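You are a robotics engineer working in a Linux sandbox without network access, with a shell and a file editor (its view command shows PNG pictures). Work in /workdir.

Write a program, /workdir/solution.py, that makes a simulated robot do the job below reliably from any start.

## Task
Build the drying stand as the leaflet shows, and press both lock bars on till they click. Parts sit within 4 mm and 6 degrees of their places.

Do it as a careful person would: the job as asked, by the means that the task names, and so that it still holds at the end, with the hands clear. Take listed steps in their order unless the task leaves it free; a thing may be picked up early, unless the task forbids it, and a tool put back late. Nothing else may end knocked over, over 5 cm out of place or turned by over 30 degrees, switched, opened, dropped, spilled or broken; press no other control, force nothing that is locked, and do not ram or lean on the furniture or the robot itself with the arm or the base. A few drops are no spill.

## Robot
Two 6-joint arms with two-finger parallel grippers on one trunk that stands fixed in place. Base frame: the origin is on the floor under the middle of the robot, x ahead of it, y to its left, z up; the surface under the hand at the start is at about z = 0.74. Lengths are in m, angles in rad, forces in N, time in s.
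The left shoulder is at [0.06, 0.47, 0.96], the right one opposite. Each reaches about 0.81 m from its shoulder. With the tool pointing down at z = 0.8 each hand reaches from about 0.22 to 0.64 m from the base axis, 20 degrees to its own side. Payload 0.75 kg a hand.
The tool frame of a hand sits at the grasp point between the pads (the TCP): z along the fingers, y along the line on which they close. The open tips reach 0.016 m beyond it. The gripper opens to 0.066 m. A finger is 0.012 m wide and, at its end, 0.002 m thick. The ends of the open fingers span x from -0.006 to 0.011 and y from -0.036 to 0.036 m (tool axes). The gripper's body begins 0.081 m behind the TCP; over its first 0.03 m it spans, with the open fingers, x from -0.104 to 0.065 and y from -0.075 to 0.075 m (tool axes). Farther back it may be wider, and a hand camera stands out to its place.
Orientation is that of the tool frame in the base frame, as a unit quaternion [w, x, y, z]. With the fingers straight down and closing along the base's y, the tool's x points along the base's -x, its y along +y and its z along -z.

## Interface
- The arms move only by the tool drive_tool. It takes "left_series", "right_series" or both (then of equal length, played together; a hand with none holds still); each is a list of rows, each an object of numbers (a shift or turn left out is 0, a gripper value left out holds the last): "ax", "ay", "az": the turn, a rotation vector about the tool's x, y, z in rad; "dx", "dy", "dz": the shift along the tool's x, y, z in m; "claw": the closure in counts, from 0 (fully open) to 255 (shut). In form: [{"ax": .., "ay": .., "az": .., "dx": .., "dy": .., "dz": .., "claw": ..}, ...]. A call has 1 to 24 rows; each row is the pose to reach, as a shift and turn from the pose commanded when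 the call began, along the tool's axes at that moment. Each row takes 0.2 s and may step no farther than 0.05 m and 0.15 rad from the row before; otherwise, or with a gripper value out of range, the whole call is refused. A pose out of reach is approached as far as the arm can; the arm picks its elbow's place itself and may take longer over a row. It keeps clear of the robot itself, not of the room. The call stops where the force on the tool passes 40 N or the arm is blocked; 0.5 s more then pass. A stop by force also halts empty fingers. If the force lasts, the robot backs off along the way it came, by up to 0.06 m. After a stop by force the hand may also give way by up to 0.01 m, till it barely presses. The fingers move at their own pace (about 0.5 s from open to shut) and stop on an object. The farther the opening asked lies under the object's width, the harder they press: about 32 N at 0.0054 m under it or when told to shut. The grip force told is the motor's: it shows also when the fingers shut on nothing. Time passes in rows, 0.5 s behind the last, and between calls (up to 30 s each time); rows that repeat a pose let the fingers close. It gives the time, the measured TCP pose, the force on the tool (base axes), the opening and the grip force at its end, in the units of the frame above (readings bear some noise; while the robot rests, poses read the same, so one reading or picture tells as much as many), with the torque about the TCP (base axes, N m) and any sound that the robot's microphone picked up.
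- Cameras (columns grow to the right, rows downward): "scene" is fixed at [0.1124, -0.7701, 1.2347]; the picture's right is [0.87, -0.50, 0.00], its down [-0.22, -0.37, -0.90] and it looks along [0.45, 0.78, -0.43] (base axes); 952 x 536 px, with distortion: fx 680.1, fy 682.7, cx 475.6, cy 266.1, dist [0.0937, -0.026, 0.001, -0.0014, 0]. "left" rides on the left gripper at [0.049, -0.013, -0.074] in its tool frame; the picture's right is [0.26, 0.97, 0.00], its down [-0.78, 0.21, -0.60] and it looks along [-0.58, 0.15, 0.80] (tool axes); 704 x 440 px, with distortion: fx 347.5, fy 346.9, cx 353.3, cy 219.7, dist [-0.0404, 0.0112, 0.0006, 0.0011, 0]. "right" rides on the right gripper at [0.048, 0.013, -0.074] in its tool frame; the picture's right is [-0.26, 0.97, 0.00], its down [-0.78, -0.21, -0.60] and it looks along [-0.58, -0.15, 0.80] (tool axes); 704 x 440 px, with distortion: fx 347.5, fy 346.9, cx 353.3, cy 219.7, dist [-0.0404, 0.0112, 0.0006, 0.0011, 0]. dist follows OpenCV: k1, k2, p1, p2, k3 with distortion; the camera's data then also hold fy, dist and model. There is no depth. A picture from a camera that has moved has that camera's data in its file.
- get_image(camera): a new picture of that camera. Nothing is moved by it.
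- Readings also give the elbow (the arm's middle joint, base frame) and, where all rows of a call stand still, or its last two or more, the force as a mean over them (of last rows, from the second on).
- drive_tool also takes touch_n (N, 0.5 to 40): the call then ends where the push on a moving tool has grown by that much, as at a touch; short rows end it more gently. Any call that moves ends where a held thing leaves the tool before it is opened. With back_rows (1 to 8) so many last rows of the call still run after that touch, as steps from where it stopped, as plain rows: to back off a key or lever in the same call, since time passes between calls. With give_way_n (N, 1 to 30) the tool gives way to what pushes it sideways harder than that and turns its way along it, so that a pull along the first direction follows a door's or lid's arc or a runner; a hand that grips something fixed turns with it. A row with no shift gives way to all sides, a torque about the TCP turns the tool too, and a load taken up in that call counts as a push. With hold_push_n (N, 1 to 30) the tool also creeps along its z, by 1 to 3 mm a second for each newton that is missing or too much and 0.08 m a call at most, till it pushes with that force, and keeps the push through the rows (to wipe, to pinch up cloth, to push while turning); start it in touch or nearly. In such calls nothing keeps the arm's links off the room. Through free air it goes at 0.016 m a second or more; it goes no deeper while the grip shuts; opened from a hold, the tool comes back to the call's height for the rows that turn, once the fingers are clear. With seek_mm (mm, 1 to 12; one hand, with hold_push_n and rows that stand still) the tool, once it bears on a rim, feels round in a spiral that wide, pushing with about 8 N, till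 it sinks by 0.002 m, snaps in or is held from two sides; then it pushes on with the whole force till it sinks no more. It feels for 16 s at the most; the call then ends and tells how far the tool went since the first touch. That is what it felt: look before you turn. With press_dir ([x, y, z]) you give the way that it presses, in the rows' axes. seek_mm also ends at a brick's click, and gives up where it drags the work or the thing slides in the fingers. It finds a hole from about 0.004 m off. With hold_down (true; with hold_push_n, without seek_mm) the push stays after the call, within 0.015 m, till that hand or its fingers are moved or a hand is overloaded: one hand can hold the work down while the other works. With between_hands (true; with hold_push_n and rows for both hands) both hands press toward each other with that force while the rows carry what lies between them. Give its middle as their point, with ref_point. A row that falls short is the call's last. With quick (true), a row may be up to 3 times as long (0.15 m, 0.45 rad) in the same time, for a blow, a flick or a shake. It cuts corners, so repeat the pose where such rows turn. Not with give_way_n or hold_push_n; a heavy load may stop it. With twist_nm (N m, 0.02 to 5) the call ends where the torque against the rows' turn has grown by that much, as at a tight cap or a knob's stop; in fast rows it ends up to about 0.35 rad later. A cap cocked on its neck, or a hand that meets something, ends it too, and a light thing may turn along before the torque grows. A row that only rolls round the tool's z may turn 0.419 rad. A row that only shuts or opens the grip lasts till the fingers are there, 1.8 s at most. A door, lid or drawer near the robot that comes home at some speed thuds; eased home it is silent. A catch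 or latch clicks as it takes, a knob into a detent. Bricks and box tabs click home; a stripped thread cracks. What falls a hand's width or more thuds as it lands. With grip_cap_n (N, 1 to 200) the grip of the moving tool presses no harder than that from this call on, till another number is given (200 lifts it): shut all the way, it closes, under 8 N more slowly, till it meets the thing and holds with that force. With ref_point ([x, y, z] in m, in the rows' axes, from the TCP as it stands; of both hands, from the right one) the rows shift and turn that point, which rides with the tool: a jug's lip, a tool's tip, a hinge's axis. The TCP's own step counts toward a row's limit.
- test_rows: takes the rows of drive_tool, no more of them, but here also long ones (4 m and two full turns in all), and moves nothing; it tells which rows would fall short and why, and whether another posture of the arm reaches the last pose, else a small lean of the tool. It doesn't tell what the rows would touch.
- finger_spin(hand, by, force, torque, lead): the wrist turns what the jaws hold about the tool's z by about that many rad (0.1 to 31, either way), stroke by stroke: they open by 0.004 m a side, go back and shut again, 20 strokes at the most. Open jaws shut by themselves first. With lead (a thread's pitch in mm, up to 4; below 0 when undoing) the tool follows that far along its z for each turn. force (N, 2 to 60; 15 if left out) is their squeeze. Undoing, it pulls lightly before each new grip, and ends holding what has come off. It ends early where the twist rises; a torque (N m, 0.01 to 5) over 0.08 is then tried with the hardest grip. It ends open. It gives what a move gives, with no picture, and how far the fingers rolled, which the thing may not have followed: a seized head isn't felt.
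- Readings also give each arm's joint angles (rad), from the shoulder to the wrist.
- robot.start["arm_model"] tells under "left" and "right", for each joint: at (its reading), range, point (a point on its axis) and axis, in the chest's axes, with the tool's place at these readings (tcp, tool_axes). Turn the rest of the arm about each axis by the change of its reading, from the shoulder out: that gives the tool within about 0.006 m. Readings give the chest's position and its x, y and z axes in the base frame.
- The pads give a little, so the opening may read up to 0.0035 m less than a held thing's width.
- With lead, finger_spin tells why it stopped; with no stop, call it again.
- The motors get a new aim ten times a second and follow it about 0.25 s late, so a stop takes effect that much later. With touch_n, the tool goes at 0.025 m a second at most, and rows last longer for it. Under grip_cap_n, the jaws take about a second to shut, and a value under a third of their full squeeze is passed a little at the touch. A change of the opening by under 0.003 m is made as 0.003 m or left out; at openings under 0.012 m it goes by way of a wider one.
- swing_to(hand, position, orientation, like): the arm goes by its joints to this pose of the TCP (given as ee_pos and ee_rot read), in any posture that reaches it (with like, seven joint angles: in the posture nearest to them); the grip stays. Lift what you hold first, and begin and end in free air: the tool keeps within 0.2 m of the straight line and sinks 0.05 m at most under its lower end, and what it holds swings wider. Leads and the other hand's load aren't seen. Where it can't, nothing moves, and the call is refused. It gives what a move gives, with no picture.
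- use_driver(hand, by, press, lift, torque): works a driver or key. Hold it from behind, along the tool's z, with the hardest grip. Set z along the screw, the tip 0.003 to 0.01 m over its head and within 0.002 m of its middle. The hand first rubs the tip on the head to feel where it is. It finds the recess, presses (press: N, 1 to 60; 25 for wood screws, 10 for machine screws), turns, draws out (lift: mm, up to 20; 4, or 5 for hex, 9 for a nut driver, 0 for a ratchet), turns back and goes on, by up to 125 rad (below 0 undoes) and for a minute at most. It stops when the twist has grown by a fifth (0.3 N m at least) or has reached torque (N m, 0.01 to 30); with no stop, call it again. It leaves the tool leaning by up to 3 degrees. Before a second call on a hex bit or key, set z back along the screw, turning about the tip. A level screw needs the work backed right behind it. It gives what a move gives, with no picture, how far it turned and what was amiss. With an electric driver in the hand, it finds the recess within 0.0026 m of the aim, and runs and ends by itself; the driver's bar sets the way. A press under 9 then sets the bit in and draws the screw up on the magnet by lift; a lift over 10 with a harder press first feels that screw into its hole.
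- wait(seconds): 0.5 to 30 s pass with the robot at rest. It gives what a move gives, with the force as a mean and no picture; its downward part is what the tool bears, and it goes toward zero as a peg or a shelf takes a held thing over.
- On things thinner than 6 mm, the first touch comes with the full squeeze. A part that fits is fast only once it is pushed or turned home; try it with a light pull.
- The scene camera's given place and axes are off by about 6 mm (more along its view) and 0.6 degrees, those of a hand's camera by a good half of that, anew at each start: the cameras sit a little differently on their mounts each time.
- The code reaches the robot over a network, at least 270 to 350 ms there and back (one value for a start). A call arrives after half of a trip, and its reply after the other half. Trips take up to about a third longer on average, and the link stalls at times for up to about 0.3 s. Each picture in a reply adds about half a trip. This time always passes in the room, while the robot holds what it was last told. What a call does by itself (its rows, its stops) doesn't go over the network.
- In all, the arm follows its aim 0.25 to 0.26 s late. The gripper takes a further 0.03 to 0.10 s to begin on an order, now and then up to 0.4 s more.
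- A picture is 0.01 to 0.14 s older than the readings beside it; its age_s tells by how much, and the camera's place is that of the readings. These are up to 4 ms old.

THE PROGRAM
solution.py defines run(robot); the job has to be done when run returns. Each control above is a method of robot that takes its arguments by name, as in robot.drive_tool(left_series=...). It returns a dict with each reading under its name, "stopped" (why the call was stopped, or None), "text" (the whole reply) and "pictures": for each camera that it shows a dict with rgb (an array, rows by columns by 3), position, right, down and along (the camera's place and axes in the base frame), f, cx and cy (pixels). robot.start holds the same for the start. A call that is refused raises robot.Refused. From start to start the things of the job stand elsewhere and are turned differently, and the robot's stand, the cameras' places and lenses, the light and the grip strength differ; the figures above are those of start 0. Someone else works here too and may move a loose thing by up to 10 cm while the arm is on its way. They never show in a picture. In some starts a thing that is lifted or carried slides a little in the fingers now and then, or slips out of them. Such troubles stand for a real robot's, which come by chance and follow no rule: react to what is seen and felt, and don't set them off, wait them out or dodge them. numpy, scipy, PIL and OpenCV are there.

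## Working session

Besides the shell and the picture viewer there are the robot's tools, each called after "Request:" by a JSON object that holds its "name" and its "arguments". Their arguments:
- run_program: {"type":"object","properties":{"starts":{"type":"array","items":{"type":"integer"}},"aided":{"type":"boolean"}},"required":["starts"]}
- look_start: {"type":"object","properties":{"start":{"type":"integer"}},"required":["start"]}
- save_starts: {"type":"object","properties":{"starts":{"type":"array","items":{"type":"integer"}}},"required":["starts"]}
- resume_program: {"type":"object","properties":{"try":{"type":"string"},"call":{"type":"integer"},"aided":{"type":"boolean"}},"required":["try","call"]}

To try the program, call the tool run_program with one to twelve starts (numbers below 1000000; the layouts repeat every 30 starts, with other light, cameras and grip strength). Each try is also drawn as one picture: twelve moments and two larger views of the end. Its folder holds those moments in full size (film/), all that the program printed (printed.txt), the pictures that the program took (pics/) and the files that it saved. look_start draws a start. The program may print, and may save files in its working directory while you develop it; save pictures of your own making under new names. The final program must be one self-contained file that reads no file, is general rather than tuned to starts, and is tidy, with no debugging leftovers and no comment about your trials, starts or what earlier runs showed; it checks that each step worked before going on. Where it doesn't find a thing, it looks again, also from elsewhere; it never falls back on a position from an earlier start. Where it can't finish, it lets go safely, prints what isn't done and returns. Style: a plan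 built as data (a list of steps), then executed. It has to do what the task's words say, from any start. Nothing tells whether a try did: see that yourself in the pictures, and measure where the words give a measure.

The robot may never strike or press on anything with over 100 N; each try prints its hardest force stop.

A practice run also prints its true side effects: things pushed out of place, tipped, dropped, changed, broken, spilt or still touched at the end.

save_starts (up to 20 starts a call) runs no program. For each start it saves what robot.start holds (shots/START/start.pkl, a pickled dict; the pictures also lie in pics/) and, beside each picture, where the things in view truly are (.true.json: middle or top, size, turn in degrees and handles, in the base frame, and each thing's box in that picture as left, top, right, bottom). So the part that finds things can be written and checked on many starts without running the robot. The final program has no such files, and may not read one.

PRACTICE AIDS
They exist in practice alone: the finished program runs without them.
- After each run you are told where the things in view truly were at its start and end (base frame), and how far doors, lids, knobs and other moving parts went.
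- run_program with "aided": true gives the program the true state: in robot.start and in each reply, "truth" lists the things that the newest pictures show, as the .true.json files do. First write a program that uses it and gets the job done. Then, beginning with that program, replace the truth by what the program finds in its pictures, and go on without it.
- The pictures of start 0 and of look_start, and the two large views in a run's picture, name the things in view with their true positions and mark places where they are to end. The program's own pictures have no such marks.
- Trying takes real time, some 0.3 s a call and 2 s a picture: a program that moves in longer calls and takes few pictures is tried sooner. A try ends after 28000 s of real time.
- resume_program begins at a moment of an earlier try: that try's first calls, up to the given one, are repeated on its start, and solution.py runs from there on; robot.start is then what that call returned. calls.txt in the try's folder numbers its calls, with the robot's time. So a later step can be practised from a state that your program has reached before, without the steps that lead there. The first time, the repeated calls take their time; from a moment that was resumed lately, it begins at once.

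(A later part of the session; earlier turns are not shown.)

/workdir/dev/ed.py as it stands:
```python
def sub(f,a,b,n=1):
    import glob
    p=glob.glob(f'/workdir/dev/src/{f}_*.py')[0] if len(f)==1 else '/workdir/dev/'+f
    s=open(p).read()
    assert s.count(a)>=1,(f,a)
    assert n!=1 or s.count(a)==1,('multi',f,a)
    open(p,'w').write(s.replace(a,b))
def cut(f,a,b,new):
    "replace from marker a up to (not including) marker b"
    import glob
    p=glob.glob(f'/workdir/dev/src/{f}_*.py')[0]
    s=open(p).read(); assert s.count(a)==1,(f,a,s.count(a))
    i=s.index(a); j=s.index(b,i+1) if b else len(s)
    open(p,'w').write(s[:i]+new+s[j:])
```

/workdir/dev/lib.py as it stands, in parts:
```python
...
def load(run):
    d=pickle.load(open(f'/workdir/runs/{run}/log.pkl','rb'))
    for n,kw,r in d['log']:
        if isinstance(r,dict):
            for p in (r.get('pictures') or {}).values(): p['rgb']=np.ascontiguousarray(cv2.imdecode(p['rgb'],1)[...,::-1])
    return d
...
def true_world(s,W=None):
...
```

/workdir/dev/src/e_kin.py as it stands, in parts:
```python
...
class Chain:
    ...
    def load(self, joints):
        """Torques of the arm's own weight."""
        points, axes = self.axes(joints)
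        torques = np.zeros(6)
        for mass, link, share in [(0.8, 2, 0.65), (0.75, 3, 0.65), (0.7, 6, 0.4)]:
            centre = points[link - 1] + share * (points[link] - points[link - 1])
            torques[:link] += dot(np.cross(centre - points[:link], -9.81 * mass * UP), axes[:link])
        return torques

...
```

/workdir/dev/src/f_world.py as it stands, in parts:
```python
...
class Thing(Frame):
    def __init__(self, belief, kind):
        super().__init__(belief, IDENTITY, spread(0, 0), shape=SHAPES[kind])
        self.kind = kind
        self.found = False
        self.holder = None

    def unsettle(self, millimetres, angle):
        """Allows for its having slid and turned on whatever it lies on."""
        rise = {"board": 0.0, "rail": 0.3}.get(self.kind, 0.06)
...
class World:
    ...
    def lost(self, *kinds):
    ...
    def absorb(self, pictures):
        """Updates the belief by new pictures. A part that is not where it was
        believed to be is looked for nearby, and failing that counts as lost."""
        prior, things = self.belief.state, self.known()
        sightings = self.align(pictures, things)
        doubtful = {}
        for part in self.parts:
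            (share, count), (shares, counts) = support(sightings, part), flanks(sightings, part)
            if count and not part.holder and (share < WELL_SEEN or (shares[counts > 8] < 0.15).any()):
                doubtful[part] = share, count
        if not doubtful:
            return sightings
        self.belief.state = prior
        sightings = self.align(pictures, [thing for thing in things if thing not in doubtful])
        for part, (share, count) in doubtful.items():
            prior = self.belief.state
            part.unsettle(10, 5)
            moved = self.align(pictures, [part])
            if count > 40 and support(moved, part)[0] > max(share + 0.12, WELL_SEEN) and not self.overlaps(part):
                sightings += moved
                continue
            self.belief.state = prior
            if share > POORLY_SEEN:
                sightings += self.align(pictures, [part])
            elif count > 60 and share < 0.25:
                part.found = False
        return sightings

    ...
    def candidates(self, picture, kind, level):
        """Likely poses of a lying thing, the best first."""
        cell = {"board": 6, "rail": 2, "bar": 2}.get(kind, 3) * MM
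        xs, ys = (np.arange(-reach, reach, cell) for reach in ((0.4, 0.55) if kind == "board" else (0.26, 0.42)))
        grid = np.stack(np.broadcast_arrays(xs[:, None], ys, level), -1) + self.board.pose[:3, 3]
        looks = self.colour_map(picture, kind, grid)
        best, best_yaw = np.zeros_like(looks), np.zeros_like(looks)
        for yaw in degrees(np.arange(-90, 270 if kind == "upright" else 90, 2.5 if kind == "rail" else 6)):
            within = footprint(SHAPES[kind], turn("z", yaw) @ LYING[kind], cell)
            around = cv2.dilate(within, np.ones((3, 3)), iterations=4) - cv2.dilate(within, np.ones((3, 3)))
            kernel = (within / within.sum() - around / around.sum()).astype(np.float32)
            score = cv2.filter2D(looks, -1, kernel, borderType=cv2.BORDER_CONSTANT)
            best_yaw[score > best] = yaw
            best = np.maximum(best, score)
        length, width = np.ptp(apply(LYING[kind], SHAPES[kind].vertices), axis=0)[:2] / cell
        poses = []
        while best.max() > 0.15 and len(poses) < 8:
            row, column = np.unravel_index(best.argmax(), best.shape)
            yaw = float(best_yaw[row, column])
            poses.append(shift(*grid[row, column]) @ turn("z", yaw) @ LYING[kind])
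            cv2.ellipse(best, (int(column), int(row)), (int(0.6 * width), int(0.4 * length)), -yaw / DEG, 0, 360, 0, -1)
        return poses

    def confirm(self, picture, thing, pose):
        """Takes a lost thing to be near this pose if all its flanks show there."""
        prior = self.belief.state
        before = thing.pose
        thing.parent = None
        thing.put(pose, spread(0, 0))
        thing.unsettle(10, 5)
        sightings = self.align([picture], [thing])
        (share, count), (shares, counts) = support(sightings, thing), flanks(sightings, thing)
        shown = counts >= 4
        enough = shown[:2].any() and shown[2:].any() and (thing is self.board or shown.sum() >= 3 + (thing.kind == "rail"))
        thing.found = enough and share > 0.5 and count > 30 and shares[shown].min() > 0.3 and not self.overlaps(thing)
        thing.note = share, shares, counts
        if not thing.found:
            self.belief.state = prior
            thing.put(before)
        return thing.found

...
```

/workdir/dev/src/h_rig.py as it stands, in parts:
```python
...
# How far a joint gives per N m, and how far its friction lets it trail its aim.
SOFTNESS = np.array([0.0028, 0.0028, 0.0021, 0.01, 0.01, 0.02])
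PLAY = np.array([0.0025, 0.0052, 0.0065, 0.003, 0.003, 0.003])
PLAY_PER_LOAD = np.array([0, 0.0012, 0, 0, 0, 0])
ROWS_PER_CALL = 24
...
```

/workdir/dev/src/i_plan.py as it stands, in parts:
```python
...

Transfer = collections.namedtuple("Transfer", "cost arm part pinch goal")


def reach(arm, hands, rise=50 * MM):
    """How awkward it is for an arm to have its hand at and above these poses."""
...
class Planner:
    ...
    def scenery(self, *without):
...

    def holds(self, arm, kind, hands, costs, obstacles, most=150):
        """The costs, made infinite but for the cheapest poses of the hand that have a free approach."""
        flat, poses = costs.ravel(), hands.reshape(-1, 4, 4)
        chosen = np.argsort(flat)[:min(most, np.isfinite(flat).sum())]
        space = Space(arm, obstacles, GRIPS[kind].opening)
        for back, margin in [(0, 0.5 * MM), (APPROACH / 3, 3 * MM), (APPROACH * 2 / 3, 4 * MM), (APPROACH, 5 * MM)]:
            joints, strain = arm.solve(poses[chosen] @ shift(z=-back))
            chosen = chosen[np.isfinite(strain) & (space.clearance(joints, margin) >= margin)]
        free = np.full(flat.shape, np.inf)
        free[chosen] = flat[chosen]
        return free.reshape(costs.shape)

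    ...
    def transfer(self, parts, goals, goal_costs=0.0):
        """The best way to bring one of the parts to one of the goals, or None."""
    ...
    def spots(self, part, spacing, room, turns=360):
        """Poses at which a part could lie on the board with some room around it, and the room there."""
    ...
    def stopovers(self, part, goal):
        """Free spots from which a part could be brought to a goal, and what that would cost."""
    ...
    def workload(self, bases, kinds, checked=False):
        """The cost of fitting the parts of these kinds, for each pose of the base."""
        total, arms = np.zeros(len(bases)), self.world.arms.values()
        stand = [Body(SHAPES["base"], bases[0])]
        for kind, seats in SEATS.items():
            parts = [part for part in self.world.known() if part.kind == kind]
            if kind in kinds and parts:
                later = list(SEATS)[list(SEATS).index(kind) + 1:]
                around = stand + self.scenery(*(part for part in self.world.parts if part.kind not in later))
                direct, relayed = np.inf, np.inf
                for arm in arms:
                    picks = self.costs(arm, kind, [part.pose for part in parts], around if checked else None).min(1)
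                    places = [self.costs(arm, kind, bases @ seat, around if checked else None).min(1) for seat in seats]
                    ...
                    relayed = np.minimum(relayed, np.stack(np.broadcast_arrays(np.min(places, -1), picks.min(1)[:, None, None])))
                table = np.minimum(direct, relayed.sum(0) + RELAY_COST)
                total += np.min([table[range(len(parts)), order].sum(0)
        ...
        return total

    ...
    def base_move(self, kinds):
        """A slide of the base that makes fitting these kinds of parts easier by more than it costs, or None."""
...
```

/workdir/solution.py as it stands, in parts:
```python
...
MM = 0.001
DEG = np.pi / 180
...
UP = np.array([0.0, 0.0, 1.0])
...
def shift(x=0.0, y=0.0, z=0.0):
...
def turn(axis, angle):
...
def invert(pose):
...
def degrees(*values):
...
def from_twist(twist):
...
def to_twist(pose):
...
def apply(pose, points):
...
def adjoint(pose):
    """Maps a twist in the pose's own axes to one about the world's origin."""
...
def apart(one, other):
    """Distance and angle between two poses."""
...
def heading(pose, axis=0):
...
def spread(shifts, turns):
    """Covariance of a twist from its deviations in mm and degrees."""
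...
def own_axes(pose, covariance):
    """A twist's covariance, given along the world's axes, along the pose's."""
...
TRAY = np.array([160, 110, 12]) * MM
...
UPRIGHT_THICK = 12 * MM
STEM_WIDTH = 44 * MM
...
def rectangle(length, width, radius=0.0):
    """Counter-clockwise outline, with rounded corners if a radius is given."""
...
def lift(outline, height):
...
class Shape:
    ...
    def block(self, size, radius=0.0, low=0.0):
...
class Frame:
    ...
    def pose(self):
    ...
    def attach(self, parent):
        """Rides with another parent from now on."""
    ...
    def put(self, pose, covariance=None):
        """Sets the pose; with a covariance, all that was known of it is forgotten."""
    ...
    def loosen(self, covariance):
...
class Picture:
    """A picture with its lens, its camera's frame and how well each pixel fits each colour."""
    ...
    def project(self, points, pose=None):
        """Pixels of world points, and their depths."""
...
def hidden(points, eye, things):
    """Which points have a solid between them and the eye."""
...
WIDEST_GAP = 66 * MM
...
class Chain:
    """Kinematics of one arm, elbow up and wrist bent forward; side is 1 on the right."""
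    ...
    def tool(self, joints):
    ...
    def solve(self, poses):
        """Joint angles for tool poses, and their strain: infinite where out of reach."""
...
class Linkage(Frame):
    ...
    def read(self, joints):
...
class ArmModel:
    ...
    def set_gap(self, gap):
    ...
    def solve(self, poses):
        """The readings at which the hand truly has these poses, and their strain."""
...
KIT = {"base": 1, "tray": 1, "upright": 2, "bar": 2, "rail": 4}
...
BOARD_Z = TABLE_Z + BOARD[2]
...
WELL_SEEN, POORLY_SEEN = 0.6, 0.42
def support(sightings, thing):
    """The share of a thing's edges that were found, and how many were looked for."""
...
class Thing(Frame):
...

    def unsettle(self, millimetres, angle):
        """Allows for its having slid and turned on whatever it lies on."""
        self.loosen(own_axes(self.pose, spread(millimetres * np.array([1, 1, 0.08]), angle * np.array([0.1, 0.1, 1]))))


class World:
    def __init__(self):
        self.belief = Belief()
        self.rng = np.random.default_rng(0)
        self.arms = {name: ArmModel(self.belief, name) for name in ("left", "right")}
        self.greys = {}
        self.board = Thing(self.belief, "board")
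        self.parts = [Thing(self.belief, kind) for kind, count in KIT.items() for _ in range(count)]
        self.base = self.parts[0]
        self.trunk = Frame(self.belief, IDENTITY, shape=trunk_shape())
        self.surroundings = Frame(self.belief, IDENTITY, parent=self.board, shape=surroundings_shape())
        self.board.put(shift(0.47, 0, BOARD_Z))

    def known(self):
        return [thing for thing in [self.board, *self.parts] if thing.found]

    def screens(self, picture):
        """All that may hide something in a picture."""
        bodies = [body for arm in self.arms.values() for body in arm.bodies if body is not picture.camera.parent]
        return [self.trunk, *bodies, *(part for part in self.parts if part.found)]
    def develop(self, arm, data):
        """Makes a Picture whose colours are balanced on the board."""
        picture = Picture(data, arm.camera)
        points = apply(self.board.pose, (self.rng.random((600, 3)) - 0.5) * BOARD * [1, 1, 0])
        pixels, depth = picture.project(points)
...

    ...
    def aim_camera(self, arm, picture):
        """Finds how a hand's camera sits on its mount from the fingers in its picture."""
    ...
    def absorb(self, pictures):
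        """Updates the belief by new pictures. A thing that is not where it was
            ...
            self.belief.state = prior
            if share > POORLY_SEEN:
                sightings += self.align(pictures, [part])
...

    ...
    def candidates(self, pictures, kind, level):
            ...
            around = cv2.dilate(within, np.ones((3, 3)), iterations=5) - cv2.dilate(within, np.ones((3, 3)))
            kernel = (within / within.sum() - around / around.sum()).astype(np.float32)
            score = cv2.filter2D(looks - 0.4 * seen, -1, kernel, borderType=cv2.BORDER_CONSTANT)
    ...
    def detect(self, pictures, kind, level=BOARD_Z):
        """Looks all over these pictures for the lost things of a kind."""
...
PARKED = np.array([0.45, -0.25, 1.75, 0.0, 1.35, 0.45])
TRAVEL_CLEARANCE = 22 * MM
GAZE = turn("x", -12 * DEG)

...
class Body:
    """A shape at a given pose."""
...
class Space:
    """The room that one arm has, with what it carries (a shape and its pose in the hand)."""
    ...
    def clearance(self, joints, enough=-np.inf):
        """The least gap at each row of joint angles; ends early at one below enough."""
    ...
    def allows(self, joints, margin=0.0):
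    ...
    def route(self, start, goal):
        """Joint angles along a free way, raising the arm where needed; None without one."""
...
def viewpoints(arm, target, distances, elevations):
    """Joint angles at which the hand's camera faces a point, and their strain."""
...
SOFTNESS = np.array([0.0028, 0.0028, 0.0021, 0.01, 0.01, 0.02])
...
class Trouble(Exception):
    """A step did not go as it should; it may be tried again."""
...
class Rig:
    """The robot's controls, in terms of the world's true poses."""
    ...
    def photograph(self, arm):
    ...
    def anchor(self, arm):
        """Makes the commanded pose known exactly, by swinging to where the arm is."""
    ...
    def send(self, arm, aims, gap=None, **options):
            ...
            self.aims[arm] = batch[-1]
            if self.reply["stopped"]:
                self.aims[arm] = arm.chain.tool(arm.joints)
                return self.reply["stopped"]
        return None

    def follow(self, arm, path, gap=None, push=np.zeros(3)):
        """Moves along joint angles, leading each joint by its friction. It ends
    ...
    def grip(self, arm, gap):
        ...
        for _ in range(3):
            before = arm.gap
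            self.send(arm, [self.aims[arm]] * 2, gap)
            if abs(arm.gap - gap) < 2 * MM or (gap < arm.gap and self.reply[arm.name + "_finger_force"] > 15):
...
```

```bash
cd /workdir/dev; python - <<'EOF'
from ed import *
sub('i','obstacles, most=150','obstacles, most=300')
sub('i','table = np.minimum(direct, relayed.sum(0) + RELAY_COST)','table = np.minimum(direct, np.minimum(relayed.sum(0) + RELAY_COST, 30))')
sub('i','''    def holds(self, arm, kind''','''    def viewpoint(self, arm, points, distances, elevations, bodies=(), shunned=()):
        """The cost and the joint angles of the best view of some points for a
        hand's camera, past these bodies and away from the shunned places."""
        joints, costs = viewpoints(arm, points.mean(0), distances, elevations)
        hand, here, lens = arm.hand.pose, arm.camera.pose, self.world.lenses[arm]
        cameras = arm.poses(joints, arm.gap)[2] @ arm.camera.local
        fingers = [Body(finger.shape, hand @ shift(y=sign * WIDEST_GAP / 2)) for finger, sign in zip(arm.fingers, (1, -1))]
        seen = apply(here @ invert(cameras), points).reshape(-1, 3)
        shown = (lens.holds(lens.project(seen)[0], 25) & ~hidden(seen, here[:3, 3], fingers)).reshape(-1, len(points))
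        eyes = cameras[:, :3, 3]
        costs = costs + 0.15 * np.linalg.norm(joints - arm.joints, axis=1) + 4 * np.linalg.norm(eyes - points.mean(0), axis=1)
        for place in shunned:
            costs += np.interp(np.linalg.norm(eyes - place, axis=1), [0.05, 0.15], [2, 0])
        chosen = np.argsort(costs - 6 * shown.mean(1))[:800]
        space = Space(arm, [*self.scenery(), *bodies], WIDEST_GAP)
        chosen = chosen[space.clearance(joints[chosen], 30 * MM) >= 30 * MM][:60]
        views = [(costs[index] - 6 * (shown[index] & ~hidden(points, eyes[index], space.obstacles)).mean(), joints[index])
                 for index in chosen]
        return min(views, key=lambda view: view[0], default=(np.inf, None))

    def holds(self, arm, kind''')
sub('g','GAZE = turn("x", -12 * DEG)','GAZES = turn("x", degrees(-18, -8, 6))')
sub('g',', GAZE)',', GAZES)')
# things in the hand
cut('f','    def unsettle(self','class World','''    def unsettle(self, millimetres, angle):
        """Allows for its having slid and turned, between the fingers or on whatever it lies on."""
        if self.holder:
            into = adjoint(invert(self.local))
            self.loosen(into @ spread(millimetres * np.array([1, 0.2, 1]), angle * np.array([0.4, 2, 0.4])) @ into.T)
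        else:
            rise = 0.5 if self.parent else {"board": 0.0, "rail": 0.3}.get(self.kind, 0.06)
            self.loosen(own_axes(self.pose, spread(millimetres * np.array([1, 1, rise]), angle * np.array([rise, rise, 1]))))

    def lay(self, pose, millimetres, angle):
        """Takes it to lie loose, near this pose."""
        self.parent = self.holder = None
        self.put(pose, spread(0, 0))
        self.unsettle(millimetres, angle)

    def pinch(self, arm, hold):
        """Takes it to ride in a hand, whose pads have centred and squared it."""
        offset = to_twist(invert(arm.hand.pose) @ self.pose @ hold) * [1, 0, 1, 0, 1, 0]
        self.parent, self.holder = arm.hand, arm
        self.put(arm.hand.pose @ from_twist(offset) @ invert(hold), spread(0, 0))
        self.unsettle(1.5, 1)


''')
sub('f','''        thing.parent = None
        thing.put(pose, spread(0, 0))
        thing.unsettle(10, 5)
''','''        thing.lay(pose, 10, 5)
''')
sub('f','''        shown = counts >= 4
''','''        shown = counts >= 4
        if thing is self.board:
            shown, shares = counts >= 15, shares - 0.3
''')
sub('f','        thing.note = share, shares, counts\n','')
sub('f','''        self.greys = {}
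''','''        self.greys, self.lenses = {}, {}
''')
sub('f','''        picture = Picture(data, arm.camera)
''','''        picture = self.lenses[arm] = Picture(data, arm.camera)
''')
sub('f','if count and not part.holder and (share','if count and (share')
sub('f','''            if share > POORLY_SEEN:''','''            if share > POORLY_SEEN or part.holder:''')
sub('f','''            kernel = (within''','''            if kind == "board":
                within -= cv2.erode(within, np.ones((3, 3)), iterations=4)
            kernel = (within''')
sub('f','while best.max() > 0.15 and','while best.max() > 0.15 and')
sub('h','''            if self.reply["stopped"]:
                self.aims[arm] = arm.chain.tool(arm.joints)
                return self.reply["stopped"]
''','''            reason = self.reply["stopped"]
            if reason:
                self.aims[arm] = arm.chain.tool(arm.joints)
                self.anchor(arm)
                return reason
''')
sub('h','            before = arm.gap\n','')
EOF
cat > src/j_hands.py <<'EOF'
# --------------------------------------------------------------------------
# Handling: looking, picking up, sliding, lowering and letting go
# --------------------------------------------------------------------------

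# Patches to search, in the board's axes: middle (x, y) and half size (x, y).
SEARCH_AREAS = [(0, -0.17, 0.19, 0.11), (-0.02, 0, 0.16, 0.14), (-0.02, 0.21, 0.16, 0.11), (0.1, 0, 0.14, 0.14),
                (-0.12, 0.1, 0.1, 0.15), (-0.12, -0.1, 0.1, 0.15), (0, 0.3, 0.18, 0.06), (0.15, -0.15, 0.1, 0.15),
                (0.15, 0.15, 0.1, 0.15)]


def patch(x, y, half_x, half_y):
    return np.array([(x + i * half_x, y + j * half_y, 30 * MM) for i in np.linspace(-1, 1, 6) for j in np.linspace(-1, 1, 6)])


def misfit(shape, pose, goal):
    """How far a shape's points lie from where they belong: the most sideways, and upward on average."""
    offsets = apply(pose, shape.vertices) - apply(goal, shape.vertices)
    return np.linalg.norm(offsets[:, :2], axis=1).max(), offsets[:, 2].mean()


class Hands:
    def __init__(self, robot):
        self.world = World()
        self.rig = Rig(robot, self.world)
        self.planner = Planner(self.world)
        self.arms = list(self.world.arms.values())
        self.pictures_taken = collections.Counter()
        for arm in self.arms:
            self.rig.anchor(arm)

    def other(self, arm):
        return self.arms[arm is self.arms[0]]

    def held(self, arm):
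        return next((part for part in self.world.parts if part.holder is arm), None)

    def bodies(self, arm, joints):
        """An arm's bodies and its load, at these joint angles."""
        poses, part = arm.poses(joints, arm.gap), self.held(arm)
        load = [Body(part.shape, poses[2] @ part.local)] if part else []
        return [Body(body.shape, pose) for body, pose in zip(arm.bodies, poses)] + load

    def space(self, arm, gap, scenery=True):
        part, other = self.held(arm), self.other(arm)
        obstacles = self.bodies(other, other.joints) + (self.planner.scenery() if scenery else [])
        return Space(arm, obstacles, gap, part and Body(part.shape, part.local))

    def check_grip(self, arm):
        part = self.held(arm)
        if part and not GRIPS[part.kind].width - 5 * MM < arm.gap < GRIPS[part.kind].width + 3 * MM:
            part.lay(part.pose, 10, 5)
            part.found = False
            raise Trouble(f"the {part.kind} has left the fingers")

    def moved(self, arm, stop):
        self.check_grip(arm)
        if stop:
            raise Trouble(f"the {arm.name} arm was stopped: {stop}")

    def travel(self, arm, joints, gap=None, then=()):
        """Takes an arm to joint angles, first parking the other if that is in the way there or of what then follows."""
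        widest = max(arm.gap, gap or 0.0)
        path = None
        if self.space(arm, widest, scenery=False).allows(np.array([joints, *then]), TRAVEL_CLEARANCE):
            path = self.space(arm, widest).route(arm.joints, joints)
        if path is None and joints is not PARKED:
            self.park(self.other(arm))
            path = self.space(arm, widest).route(arm.joints, joints)
        if path is None:
            raise Trouble(f"the {arm.name} arm has no free way")
        self.moved(arm, self.rig.follow(arm, path, gap))

    def park(self, arm):
        if np.abs(arm.joints - PARKED).max() > 0.05:
            self.travel(arm, PARKED)

    def glide(self, arm, pose, **options):
        self.moved(arm, self.rig.glide(arm, pose, **options))

    def look(self, *arms):
        """Takes a picture with each of these hands and updates the belief."""
        pictures = [self.rig.photograph(arm) for arm in arms]
        for arm, picture in zip(arms, pictures):
            self.pictures_taken[arm] += 1
            if self.pictures_taken[arm] <= 3 and not self.held(arm):
                self.world.aim_camera(arm, picture)
        return pictures, self.world.absorb(pictures)

    def overlook(self, points, distances, elevations, shunned):
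        """Brings the better placed free hand's camera over some points."""
        views = [(*self.planner.viewpoint(arm, points, distances, elevations, self.bodies(self.other(arm), PARKED), shunned), arm)
                 for arm in self.arms if not self.held(arm)]
        _, joints, arm = min(views, key=lambda view: view[0])
        if joints is None:
            raise Trouble("no camera can get a view")
        self.park(self.other(arm))
        self.travel(arm, joints, WIDEST_GAP)
        return arm

    def search(self, *kinds, rounds=1):
        """Looks from above, here and there, till no thing of these kinds is lost."""
        world, places = self.world, collections.defaultdict(list)
        for area in [(0, 0, 0.24, 0.33)] * 4 + SEARCH_AREAS * rounds:
            whole = area not in SEARCH_AREAS
            if world.lost("board") if whole else world.lost(*kinds):
                points = apply(world.board.pose, patch(*area))
                arm = self.overlook(points, [0.45, 0.52] if whole else [0.28, 0.35, 0.42], [62, 74, 85], places[area])
                places[area].append(arm.camera.pose[:3, 3])
                world.detect(self.look(arm)[0][0])

    def watch(self, arm, points, bodies, shunned=()):
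        """Brings a free hand's camera close to some points, if it can get there."""
        _, joints = self.planner.viewpoint(arm, points, [0.16, 0.21, 0.27, 0.35], [25, 38, 52], bodies, shunned)
        if joints is not None:
            path = self.space(arm, WIDEST_GAP).route(arm.joints, joints)
            if path is not None:
                self.moved(arm, self.rig.follow(arm, path, WIDEST_GAP))

    def grasp(self, move):
        """Closes a hand on a part, looking twice on the way in."""
        arm, part, grip = move.arm, move.part, GRIPS[move.part.kind]
        planned = part.pose
        above, at = arm.solve(planned @ move.pinch @ shift(z=[-APPROACH, 0]))[0]
        roomy = Space(arm, self.planner.scenery(), WIDEST_GAP).allows(above, 12 * MM)
        if not roomy:
            self.rig.grip(arm, grip.opening)
        self.travel(arm, above, WIDEST_GAP if roomy else None, [at])
        for back, stride in [(22 * MM, 8 * MM), (0.0, 5 * MM)]:
            share, count = support(self.look(arm)[1], part)
            if count > 25 and share < POORLY_SEEN:
                part.found = False
            if not part.found or misfit(part.shape, part.pose, planned)[0] > 15 * MM:
                raise Trouble(f"the {part.kind} is not where it was")
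            self.glide(arm, part.pose @ move.pinch @ shift(z=-back), stride=stride, gap=grip.opening)
        if apart(arm.hand.pose, part.pose @ move.pinch)[0] > 1.8 * MM:
            self.glide(arm, part.pose @ move.pinch)
        if apart(arm.hand.pose, part.pose @ move.pinch)[0] > 4 * MM:
            part.unsettle(5, 3)
            raise Trouble(f"the fingers did not get down beside the {part.kind}")
        self.rig.grip(arm, 0.0)
        part.pinch(arm, move.pinch)
        self.check_grip(arm)

    def pick(self, move):
        self.grasp(move)
        lifted = shift(z=14 * MM) @ move.arm.hand.pose
        self.glide(move.arm, lifted, stride=5 * MM)
        self.glide(move.arm, lifted @ shift(z=-50 * MM), stride=12 * MM)

    def back_off(self, arm):
        """Draws a hand back from the work, along the fingers or upward, whichever has more room."""
        hand, steps = arm.hand.pose, np.linspace(0.25, 1, 4) * APPROACH
        ways = [hand @ shift(z=-steps), shift(z=steps / 2) @ hand @ shift(z=-steps / 2), shift(z=steps) @ hand]
        rooms = []
        for way in ways:
            joints, strain = arm.solve(way)
            rooms.append(self.space(arm, arm.gap).clearance(joints, 2 * MM).sum() - np.isinf(strain).sum())
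        self.glide(arm, ways[np.argmax(rooms)][-1], stride=10 * MM)

    def open_fingers(self, arm, gap):
        self.rig.follow(arm, [arm.joints])
        self.rig.grip(arm, gap)

    def slide_base(self, move):
        """Pinches the base's end wall and draws the base along a path."""
        arm, base = move.arm, move.part
        self.park(self.other(arm))
        self.grasp(move)
        path = arm.solve(shift(z=1.5 * MM) @ move.goal @ invert(base.local))[0]
        stop = self.rig.follow(arm, path)
        reached = base.pose
        self.open_fingers(arm, GRIPS["base"].opening + 3 * MM)
        base.lay(shift(*reached[:2, 3], BOARD_Z) @ turn("z", heading(reached)), 5, 4)
        self.back_off(arm)
        self.look(arm)
        self.moved(arm, stop)

    def placing(self, arm, goals, goal_costs=0.0):
        """The goal, and the twin of it, that a hand can best bring its load to."""
        part = self.held(arm)
        twins = GRIPS[part.kind].twins
        hands = np.reshape(goals, (-1, 1, 4, 4)) @ twins @ invert(part.local)
        costs = reach(arm, hands) + np.reshape(goal_costs, (-1, 1))
        costs = self.planner.holds(arm, part.kind, shift(z=2 * MM) @ hands, costs, self.planner.scenery())
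        if not np.isfinite(costs).any():
            raise Trouble(f"the {part.kind} can't be put down as it is held")
        goal, twin = np.unravel_index(costs.argmin(), costs.shape)
        return np.reshape(goals, (-1, 4, 4))[goal], twins[twin]

    def lay_down(self, arm, goals, goal_costs=0.0):
        """Lays what a hand holds flat at the best of some spots."""
        part = self.held(arm)
        goal, twin = self.placing(arm, goals, goal_costs)
        above, at = arm.solve(shift(z=[HOVER + 10 * MM, 0]) @ goal @ twin @ invert(part.local))[0]
        self.travel(arm, above, then=[at])
        part.unsettle(2, 1.5)
        self.look(arm)
        self.glide(arm, goal @ twin @ invert(part.local), stride=5 * MM)
        self.open_fingers(arm, GRIPS[part.kind].opening)
        part.lay(goal, 4, 3)
        self.back_off(arm)
        self.look(arm)

    def insert(self, arm, seat):
        """Lowers what a hand holds into a seat of the stand, watched by both cameras, and lets go."""
        part, base, watcher = self.held(arm), self.world.base, self.other(arm)
        entry, twin = ENTRY[part.kind], self.placing(arm, base.pose @ seat)[1]

        def hand(height):
            return shift(z=height) @ base.pose @ seat @ twin @ invert(part.local)

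        def miss():
            offsets = apply(part.pose @ invert(twin), LEADS[part.kind]) - apply(base.pose @ seat, LEADS[part.kind])
            return np.linalg.norm(offsets[:, :2], axis=1).max(), offsets[:, 2].max()

        above, at = arm.solve(hand([entry + HOVER, 0]))[0]
        self.travel(arm, above, then=[at])
        points = part.shape.probes[part.shape.probes[:, 2] < 60 * MM]
        self.watch(watcher, apply(shift(z=entry + 5 * MM) @ base.pose @ seat, points[::1 + len(points) // 30]),
                   self.bodies(arm, above) + self.bodies(arm, at) + self.bodies(arm, arm.solve(hand(0) @ shift(z=-APPROACH))[0]))
        part.unsettle(2, 1.5)
        self.look(arm, watcher)
        self.glide(arm, hand(entry + 8 * MM))
        for _ in range(6):
            part.unsettle(0.3, 0.2)
            self.look(arm, watcher)
            for _ in range(4):
                self.glide(arm, hand(entry + 2.5 * MM), stride=4 * MM)
                if miss()[0] < 0.7 * MM:
                    break
            self.glide(arm, hand(max(entry - 6 * MM, -1 * MM)), stride=4 * MM)
            part.unsettle(0.5, 0.5)
            base.unsettle(0.3, 0.1)
            self.look(arm, watcher)
            if miss()[1] < entry - 2.5 * MM:
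                break
            self.glide(arm, shift(z=5 * MM) @ arm.hand.pose)
        else:
            raise Trouble(f"the {part.kind} does not go in")
        self.glide(arm, hand(0), stride=4 * MM, push=-5 * UP)
        if part.kind == "bar":
            self.press(arm, part)
        self.open_fingers(arm, GRIPS[part.kind].opening)
        part.put(part.pose @ invert(twin), spread(1.5, 1.2))
        part.holder = None
        part.attach(base)
        base.unsettle(1, 0.5)
        self.back_off(arm)
        self.look(arm, watcher)

    def press(self, arm, bar):
        """Pushes down, harder each time, till the bar clicks."""
        for force in (18, 28, 36):
            if self.rig.clicks <= sum(part.clicked for part in self.world.parts):
                self.rig.follow(arm, [arm.joints], push=-force * UP)
        bar.clicked = self.rig.clicks > sum(part.clicked for part in self.world.parts)


EOF
cat > src/k_job.py <<'EOF'
# --------------------------------------------------------------------------
# The job
# --------------------------------------------------------------------------

class Job(Hands):
    def __init__(self, robot):
        super().__init__(robot)
        self.arranged = set()

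    def occupant(self, kind, seat):
        """The part that sits in a seat, if any."""
        goal = self.world.base.pose @ seat
        for part in self.world.known():
            if part.kind == kind:
                offset = invert(goal) @ part.pose
                straight = abs(offset[0, 0]) > np.cos(3.5 * DEG) and (kind == "rail" or offset[2, 2] > np.cos(3.5 * DEG))
                if straight and np.linalg.norm(offset[:3, 3]) < 3 * MM:
                    return part
        return None

    def seated(self, kind):
        return [part for part in (self.occupant(kind, seat) for seat in SEATS[kind]) if part]

    def has_overview(self):
        return not self.world.lost("board", "base")

    def survey(self):
        self.look(*self.arms)
        self.search(*KIT)

    def is_arranged(self, *kinds):
        return kinds in self.arranged

    def arrange(self, *kinds):
        move = self.planner.base_move(kinds)
        if move:
            self.slide_base(move)
        self.arranged.add(kinds)

    def has_fitted(self, kind, count):
        return len(self.seated(kind)) >= count

    def fit(self, kind, _):
        world, planner = self.world, self.planner
        if world.lost(kind):
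            self.search(kind)
        loose = [part for part in world.known() if part.kind == kind and part not in self.seated(kind)]
        if not loose:
            raise Trouble(f"no loose {kind} is to be seen")
        nearest = min((arm.chain.shoulder for arm in self.arms), key=lambda shoulder: np.linalg.norm(shoulder - loose[0].pose[:3, 3]))
        seat = max((seat for seat in SEATS[kind] if not self.occupant(kind, seat)),
                   key=lambda seat: np.linalg.norm((world.base.pose @ seat)[:3, 3] - nearest))
        goal = world.base.pose @ seat
        move = planner.transfer(loose, goal[None])
        if move:
            self.pick(move)
            self.insert(move.arm, seat)
            return
        relays = [planner.transfer([part], *planner.stopovers(part, goal)) for part in loose]
        move = min(filter(None, relays), key=lambda relay: relay.cost, default=None)
        if not move:
            raise Trouble(f"no hand can bring a {kind} to its place")
        self.pick(move)
        self.lay_down(move.arm, move.goal)

    def recover(self):
        for arm in self.arms:
            part = self.held(arm)
            if part:
                self.glide(arm, shift(z=HOVER) @ arm.hand.pose)
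                self.lay_down(arm, self.planner.spots(part, 25 * MM, 12 * MM)[0])
            elif not self.space(arm, WIDEST_GAP).allows(arm.joints, 15 * MM):
                self.back_off(arm)

    def is_clear(self):
        return all(np.abs(arm.joints - PARKED).max() <= 0.05 for arm in self.arms)

    def clear(self):
        for arm in self.arms:
            self.park(arm)


Step = collections.namedtuple("Step", "name check action arguments")

PLAN = [
    Step("find the parts", Job.has_overview, Job.survey, ()),
    Step("bring the base's recess within reach", Job.is_arranged, Job.arrange, ("tray",)),
    Step("lay the tray into the base", Job.has_fitted, Job.fit, ("tray", 1)),
    Step("bring the base within reach of both hands", Job.is_arranged, Job.arrange, ("upright", "rail", "bar")),
    *(Step(f"stand upright {count} in its slot", Job.has_fitted, Job.fit, ("upright", count)) for count in (1, 2)),
    *(Step(f"lay rail {count} into its notches", Job.has_fitted, Job.fit, ("rail", count)) for count in (1, 2, 3, 4)),
    *(Step(f"set lock bar {count} on its pegs", Job.has_fitted, Job.fit, ("bar", count)) for count in (1, 2)),
    Step("take the hands clear", Job.is_clear, Job.clear, ()),
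]
TRIES_PER_STEP = 4


def run(robot):
    job, tries = Job(robot), collections.Counter()
    while True:
        undone = [each for each in PLAN if not each.check(job, *each.arguments)]
        if not undone or tries[undone[0]] == TRIES_PER_STEP:
            break
        tries[undone[0]] += 1
        try:
            job.recover()
            undone[0].action(job, *undone[0].arguments)
        except Trouble as trouble:
            print(f"{undone[0].name}: {trouble}")
    print("Not done: " + "; ".join(each.name for each in undone) if undone else "The stand is built.")
EOF
python - <<'EOF'
from ed import *
sub('i','''
Transfer = ''','''# The points of each part that have to find their way in.
LEADS = {"tray": lift(rectangle(*TRAY[:2]), 0), "upright": lift(rectangle(UPRIGHT_THICK, STEM_WIDTH), 0),
         "rail": SLOTS[:, :3, 3], "bar": np.array([[0, 32 * MM, 0], [0, -32 * MM, 0]])}

Transfer = ''')
sub('f','''        self.holder = None

''','''        self.holder = None
        self.clicked = False

''')
EOF
cat > rec.py <<'EOF'


# ---- development recorder
import pickle as _pickle, traceback as _tb, time as _time
def _frames(W):
    F=[W.board,*W.parts]
    for a in W.arms.values(): F+=[a.root,a.linkage,a.flange,a.hand,a.camera,*a.fingers,*a.links]
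    return F
def snap(W):
    F=_frames(W)
    return dict(state=W.belief.state,fr=[(f.nominal.copy(),F.index(f.parent) if f.parent else None) for f in F],
        th=[(t.found,t.holder and t.holder.name,t.clicked) for t in [W.board,*W.parts]],arms={n:(a.joints.copy(),a.gap,W.greys.get(a)) for n,a in W.arms.items()})
def restore(W,s):
    F=_frames(W); W.belief.state=s['state']
    for f,(n,p) in zip(F,s['fr']): f.nominal=n.copy(); f.parent=None if p is None else F[p]
    for t,(f,h,c) in zip([W.board,*W.parts],s['th']): t.found=f; t.holder=W.arms[h] if h else None; t.clicked=c
    for n,(q,g,gr) in s['arms'].items():
        a=W.arms[n]; a.linkage.read(q); a.set_gap(g)
        if gr is not None: W.greys[a]=gr
    return W
class Rec:
    def __init__(s,robot):
        s._r=robot; s.start=robot.start; s.Refused=robot.Refused; s.log=[('start',{},s._small(robot.start))]; s.looks=[]; s.ev=[]; s.clock=0
    def _small(s,r):
        r=dict(r)
        if r.get('pictures'): r['pictures']={k:dict(p,rgb=cv2.imencode('.jpg',p['rgb'][...,::-1],[cv2.IMWRITE_JPEG_QUALITY,95,cv2.IMWRITE_JPEG_SAMPLING_FACTOR,0x111111])[1]) for k,p in r['pictures'].items()}
        return r
    def note(s,t): s.ev.append('c%d L%d t%.0f %s'%(len(s.log)-1,len(s.looks),s.clock,t))
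    def __getattr__(s,n):
        def f(**kw):
            try: r=getattr(s._r,n)(**kw)
            except s.Refused as e: s.log.append((n,kw,str(e))); s.note('REFUSED %s %s'%(n,str(e)[:200])); raise
            s.log.append((n,kw,s._small(r))); s.clock=r.get('clock',s.clock)
            if r.get('stopped'): s.note('STOP '+r['stopped'][:200])
            for l in r.get('text','').split('\n'):
                if any(w in l.lower() for w in ('click','thud','sound','microphone','crack')): s.note('SOUND '+l[:200])
            return r
        return f
    def save(s,**kw):
        _pickle.dump(dict(log=s.log,looks=s.looks,**kw),open('log.pkl','wb')); open('events.txt','w').write('\n'.join(s.ev)+'\n')
def _d(x):
    if isinstance(x,ArmModel): return x.name
    if isinstance(x,Transfer):
        H=x.part.pose@x.pinch
        return '%s %s#%d cost %.1f lean %.0f roll %.0f'%(x.arm.name,x.part.kind,x.part.block.start//6-11,x.cost,np.degrees(np.arcsin(H[2,0])),np.degrees(np.arcsin(H[2,1])))
    if isinstance(x,Thing): return x.kind
    if isinstance(x,np.ndarray): return str(x[:3,3].round(3)) if x.shape==(4,4) else ''
    return str(x)[:30] if isinstance(x,(str,int,float)) else ''
_R=[None]
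def _wrap(cls,name):
    f=getattr(cls,name)
    def g(self,*a,**k):
        _R[0].note(name+' '+' '.join(map(_d,a)))
        try: return f(self,*a,**k)
        except Trouble as t:
            if not hasattr(t,'told'): t.told=1; _R[0].note('TROUBLE %s'%t)
            raise
    setattr(cls,name,g)
for _n in 'search grasp slide_base lay_down insert press open_fingers back_off watch arrange fit lock inspect nudge tumble'.split():
    if hasattr(Job,_n): _wrap(Job,_n)
def rel(W,p):
    O=min((invert(W.base.pose@s)@p.pose for s in SEATS[p.kind]),key=lambda O:np.linalg.norm(O[:3,3]))
    if O[0,0]<0: O=O@turn('z',np.pi)
    t=to_twist(O); return '%s[%.1f %.1f %.1f|%.1f %.1f %.1f]'%(p.kind[:3],*t[:3]*1e3,*np.degrees(t[3:]))
_look=Hands.look
def _lk(self,*arms):
    R=_R[0]; W=self.world; before=snap(W); c=len(R.log); t0=_time.process_time()
    P,S=_look(self,*arms)
    R.note('  look %s %.1fs '%('+'.join(a.name[0] for a in arms),_time.process_time()-t0)+' '.join('%s%d:%.2f/%d'%(p.kind[:3],i,*support(S,p)) for i,p in enumerate(W.parts) if support(S,p)[1] and (p.holder or support(S,p)[0]<0.55))
           +' '+' '.join(rel(W,p) for p in W.parts if p.holder and p.kind!='base')+''.join(' LOST:'+p.kind for p in W.lost('board',*KIT))[:60])
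    R.looks.append(dict(call=c,arms=[a.name for a in arms],before=before,after=snap(W)))
    return P,S
Hands.look=_lk
_gl=Hands.glide
def _g(self,arm,pose,**k):
    try: _gl(self,arm,pose,**k)
    finally:
        p=self.held(arm); _R[0].note('    glide err %s F %s gap %.1f %s'%(((arm.hand.pose-pose)[:3,3]*1e3).round(1),self.rig.force(arm).round(),arm.gap*1e3,rel(self.world,p) if p and p.kind!='base' else ''))
Hands.glide=_g
_init=Job.__init__
def _i(self,robot): robot.job=self; _init(self,robot)
Job.__init__=_i
_run=run
def run(robot):
    R=_R[0]=Rec(robot)
    try: _run(R)
    except Exception: R.note(_tb.format_exc()); print(_tb.format_exc()[-600:])
    finally:
        W=R.job.world; R.note('END '+' '.join(rel(W,p) for p in W.parts[1:] if p.parent is W.base)); R.save(end=snap(W)); print(' '*2500)
EOF
cat > build.sh <<'EOF'
#!/bin/bash
# build.sh [final] | build.sh [extra dev file]
cd /workdir/dev
if [ "$1" = final ]; then cat src/[a-x]_*.py > ../solution.py; else cat src/[a-x]_*.py rec.py $1 > ../solution.py; fi
python -c "import ast;ast.parse(open('/workdir/solution.py').read())"; wc -l ../solution.py
EOF
chmod +x build.sh
cat > dry.py <<'EOF'
"kinematic dry run with true poses and no pictures"
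from lib import *
import lib
exec(open('/workdir/dev/rec.py').read(),vars(lib))
class Dry:
    class Refused(Exception): pass
    def __init__(s,n):
        s.start=pickle.load(open(f'/workdir/shots/{n}/start.pkl','rb')); s.r={k:v for k,v in s.start.items() if k!='pictures'}; s.cmd={}; s.r['text']=''; s.r['stopped']=None
    def go(s,h,T):
        ch=Chain(1 if h=='right' else -1); q,_=ch.solve(T)
        q=q+SOFTNESS*ch.load(q); s.r[h+'_joint angles']=np.insert(q,2,0); s.r[h+'_ee_pos']=ch.tool(q)[:3,3]; s.cmd[h]=T
    def swing_to(s,hand,position,orientation,like):
        T=shift(*position); T[:3,:3]=Rotation.from_quat(np.roll(orientation,-1)).as_matrix(); s.go(hand,T); return dict(s.r)
    def drive_tool(s,**k):
        s.r['text']=''
        for h in ('left','right'):
            rows=k.get(h+'_series')
            if rows:
                s.r['clock']+=0.2*len(rows)+0.9; r=rows[-1]; s.go(h,s.cmd[h]@from_twist([r[x] for x in 'dx dy dz ax ay az'.split()]))
                if 'claw' in r: s.r[h+'_finger_gap']=0.066*(1-r['claw']/255) if r['claw']<255 else s.width; s.r[h+'_finger_force']=33*(r['claw']==255)
        return dict(s.r)
def main(n):
    D=Dry(n); R=lib._R[0]=lib.Rec(D)
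    def look(self,*arms):
        for a in arms: self.world.lenses.setdefault(a,Picture(D.start['pictures'][a.name],a.camera))
        R.looks.append(0); return [None],[]
    Hands.look=look
    World.detect=lambda W,p:true_world(n,W) if not W.board.found else None
    Job.press=lambda self,arm,bar:setattr(bar,'clicked',True)
    def grasp(self,m): D.width=GRIPS[m.part.kind].width; return GR(self,m)
    Job.grasp=grasp
    t0=time.time(); lib._run(R); open(f'/tmp/dry{n}.txt','w').write('\n'.join(R.ev))
    print(n,'cpu %.0f robot %.0f'%(time.time()-t0,R.clock),' '.join('%s:%s%s'%(e.split()[4][0],e.split()[5][:3],e.split()[7]) if ' grasp ' in e else '>' for e in R.ev if ' grasp ' in e or ' lay_down ' in e),flush=True)
GR=Job.grasp
if __name__=='__main__':
    for n in map(int,sys.argv[1:]): main(n)
EOF
timeout 500 python dry.py 8 0
```

```text
lay the tray into the base: no hand can bring a tray to its place
lay the tray into the base: no hand can bring a tray to its place
lay the tray into the base: no hand can bring a tray to its place
Not done: lay the tray into the base; bring the base within reach of both hands; stand upright 1 in its slot; stand upright 2 in its slot; lay rail 1 into its notches; lay rail 2 into its notches; lay rail 3 into its notches; lay rail 4 into its notches; set lock bar 1 on its pegs; set lock bar 2 on its pegs; take the hands clear
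8 cpu 1 robot 42 l:tra0.9
lay the tray into the base: no hand can bring a tray to its place
lay the tray into the base: no hand can bring a tray to its place
lay the tray into the base: no hand can bring a tray to its place
Not done: lay the tray into the base; bring the base within reach of both hands; stand upright 1 in its slot; stand upright 2 in its slot; lay rail 1 into its notches; lay rail 2 into its notches; lay rail 3 into its notches; lay rail 4 into its notches; set lock bar 1 on its pegs; set lock bar 2 on its pegs; take the hands clear
0 cpu 1 robot 77 r:bas1.8 r:tra0.6
```

```bash
cd /workdir/dev; cat /tmp/dry8.txt | cut -c1-160
```

```text
c2 L1 t0 search base tray upright bar rail
c4 L2 t8 grasp left tray#1 cost 0.9 lean 35 roll 0
c6 L3 t15     glide err [-0.1  0.  -0. ] F [-2.  0.  0.] gap 25.9 
c7 L4 t17     glide err [-0.1  0.1 -0. ] F [-2.  0.  0.] gap 25.9 
c9 L4 t20     glide err [-0.1  0.  -0. ] F [-2.  0.  0.] gap 10.0 tra[-0.0 -165.1 -6.0|-0.0 0.0 2.0]
c10 L4 t23     glide err [-0.  0. -0.] F [-2.  0.  0.] gap 10.0 tra[-28.7 -166.1 34.9|-0.0 0.0 2.0]
c10 L4 t23 insert left [0.   0.   0.02]
c11 L4 t25 watch right  
c13 L5 t31     glide err [-0.1  0.  -0. ] F [-2.  0.  0.] gap 10.0 tra[-0.0 -0.1 12.0|-0.0 0.0 -0.0]
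c14 L6 t33     glide err [-0.1  0.  -0. ] F [-2.  0.  0.] gap 10.0 tra[-0.0 -0.1 6.5|-0.0 0.0 -0.0]
c15 L6 t34     glide err [-0.1  0.  -0.1] F [-2.  0.  0.] gap 10.0 tra[-0.0 -0.1 -1.1|-0.0 0.0 -0.0]
c16 L7 t36     glide err [ -6.1   5.5 -18.5] F [-2.  0.  0.] gap 10.0 tra[-6.1 -6.8 -18.8|-1.4 1.5 -0.3]
c16 L7 t36 open_fingers left 0.026000000000000002
c18 L7 t39 back_off left
c19 L7 t42     glide err [-0.  0. -0.] F [-2.  0.  0.] gap 25.9 
```

```bash
cd /workdir/dev; python - <<'EOF'
from ed import *
sub('e','[(0.8, 2, 0.65), (0.75, 3, 0.65), (0.7, 6, 0.4)]','[(1.6, 2, 0.65), (1.5, 3, 0.65), (1.4, 6, 0.4)]')
sub('h','[0.0028, 0.0028, 0.0021, 0.01, 0.01, 0.02]','[0.0014, 0.0014, 0.00105, 0.005, 0.005, 0.01]')
sub('h','[0, 0.0012, 0, 0, 0, 0]','[0, 0.0006, 0, 0, 0, 0]')
sub('dry.py','GR=Job.grasp','GR=Job.grasp; _af=Rig.aim_for; Rig.aim_for=staticmethod(lambda arm,j,lean=0.,push=None:_af(arm,j,lean))')
EOF
(timeout 570 python dry.py 0 1 2 4 5 6 7 8 10 > o1.txt & timeout 570 python dry.py 13 14 16 17 22 24 25 > o2.txt; wait); cat o1.txt o2.txt | cut -c1-200 | uniq
```

```text
lay rail 1 into its notches: no hand can bring a rail to its place
Not done: lay rail 1 into its notches; lay rail 2 into its notches; lay rail 3 into its notches; lay rail 4 into its notches; set lock bar 1 on its pegs; set lock bar 2 on its pegs; take the hands cle
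0 cpu 23 robot 225 r:bas1.8 r:tra0.6 r:bas18.0 r:upr0.7 r:upr3.3 > r:upr0.8
The stand is built.
1 cpu 20 robot 526 r:bas1.0 r:tra0.5 r:bas8.5 r:upr1.2 r:upr0.9 > r:upr0.7 l:rai1.3 l:rai0.9 l:rai0.7 l:rai0.5 r:bar0.3 l:bar0.9
The stand is built.
2 cpu 19 robot 468 r:tra0.6 r:upr2.7 r:upr1.1 > r:upr0.7 l:rai1.9 l:rai1.2 l:rai0.9 l:rai0.7 r:bar0.5 l:bar1.3
The stand is built.
4 cpu 9 robot 449 l:tra1.4 r:upr1.7 > l:upr0.9 r:upr1.1 l:rai1.4 l:rai0.9 l:rai0.5 l:rai0.4 r:bar1.3 l:bar0.6
set lock bar 2 on its pegs: the left arm has no free way
Not done: set lock bar 2 on its pegs; take the hands clear
5 cpu 17 robot 405 r:bas1.9 r:tra0.4 r:bas12.9 r:upr0.7 r:upr0.9 > r:upr0.7 r:rai7.3 l:rai2.0 l:rai1.2 l:rai0.8 r:bar1.7 l:bar0.7 l:bar0.7 l:bar0.7 l:bar0.7
stand upright 2 in its slot: no hand can bring a upright to its place
Not done: stand upright 2 in its slot; lay rail 1 into its notches; lay rail 2 into its notches; lay rail 3 into its notches; lay rail 4 into its notches; set lock bar 1 on its pegs; set lock bar 2 on
6 cpu 18 robot 125 r:tra2.5 r:bas14.5 r:upr2.1
The stand is built.
7 cpu 26 robot 567 r:tra-0.0 r:upr0.9 > r:upr0.6 r:upr1.9 > r:upr0.6 r:rai0.8 r:rai1.1 r:rai2.8 l:rai2.5 r:bar2.2 r:bar0.0
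The stand is built.
8 cpu 10 robot 448 l:tra0.9 r:upr4.4 r:upr1.3 > r:upr0.6 l:rai1.0 l:rai0.6 l:rai0.6 l:rai0.4 r:bar0.6 l:bar0.5
lay rail 1 into its notches: no hand can bring a rail to its place
Not done: lay rail 1 into its notches; lay rail 2 into its notches; lay rail 3 into its notches; lay rail 4 into its notches; set lock bar 1 on its pegs; set lock bar 2 on its pegs; take the hands cle
10 cpu 24 robot 226 r:bas1.8 r:tra0.6 r:bas18.5 r:upr0.7 r:upr3.3 > r:upr0.8
stand upright 1 in its slot: no hand can bring a upright to its place
Not done: stand upright 1 in its slot; stand upright 2 in its slot; lay rail 1 into its notches; lay rail 2 into its notches; lay rail 3 into its notches; lay rail 4 into its notches; set lock bar 1 o
13 cpu 10 robot 87 l:tra2.2 l:bas7.9
stand upright 2 in its slot: the right arm has no free way
Not done: stand upright 2 in its slot; lay rail 1 into its notches; lay rail 2 into its notches; lay rail 3 into its notches; lay rail 4 into its notches; set lock bar 1 on its pegs; set lock bar 2 on
14 cpu 19 robot 156 r:tra0.2 r:bas11.5 r:upr0.7 r:upr1.1 > > > >
set lock bar 2 on its pegs: the left arm has no free way
Not done: set lock bar 2 on its pegs; take the hands clear
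16 cpu 16 robot 401 r:tra0.6 r:bas13.3 r:upr0.7 r:upr0.9 > r:upr0.7 r:rai7.3 l:rai2.0 l:rai1.2 l:rai1.1 r:bar1.7 l:bar0.7 l:bar0.7 l:bar0.7 l:bar0.7
lay rail 4 into its notches: no hand can bring a rail to its place
Not done: lay rail 4 into its notches; set lock bar 1 on its pegs; set lock bar 2 on its pegs; take the hands clear
17 cpu 20 robot 315 r:tra0.6 r:upr1.6 r:upr1.1 > r:upr0.7 l:rai1.9 l:rai1.2 l:rai0.9
lay rail 1 into its notches: the rail can't be put down as it is held
The stand is built.
22 cpu 14 robot 512 r:tra2.0 r:upr5.9 r:upr1.4 > r:upr1.0 r:rai7.6 > r:rai1.3 l:rai2.3 l:rai1.6 l:rai2.0 r:bar0.6 l:bar1.5
lay rail 3 into its notches: the left arm has no free way
Not done: lay rail 3 into its notches; lay rail 4 into its notches; set lock bar 1 on its pegs; set lock bar 2 on its pegs; take the hands clear
24 cpu 16 robot 279 l:tra0.5 r:upr1.3 > l:upr0.6 r:upr0.6 l:rai0.5 l:rai0.3 l:rai0.3 l:rai0.3 l:rai0.3 l:rai0.3
The stand is built.
25 cpu 22 robot 486 l:tra1.1 l:bas7.2 r:upr3.3 r:upr1.2 > r:upr0.8 l:rai0.7 l:rai0.5 l:rai0.5 l:rai0.5 r:bar0.5 l:bar0.4
```

```bash
cd /workdir/dev; ./build.sh
```

```text
1960 ../solution.py
```

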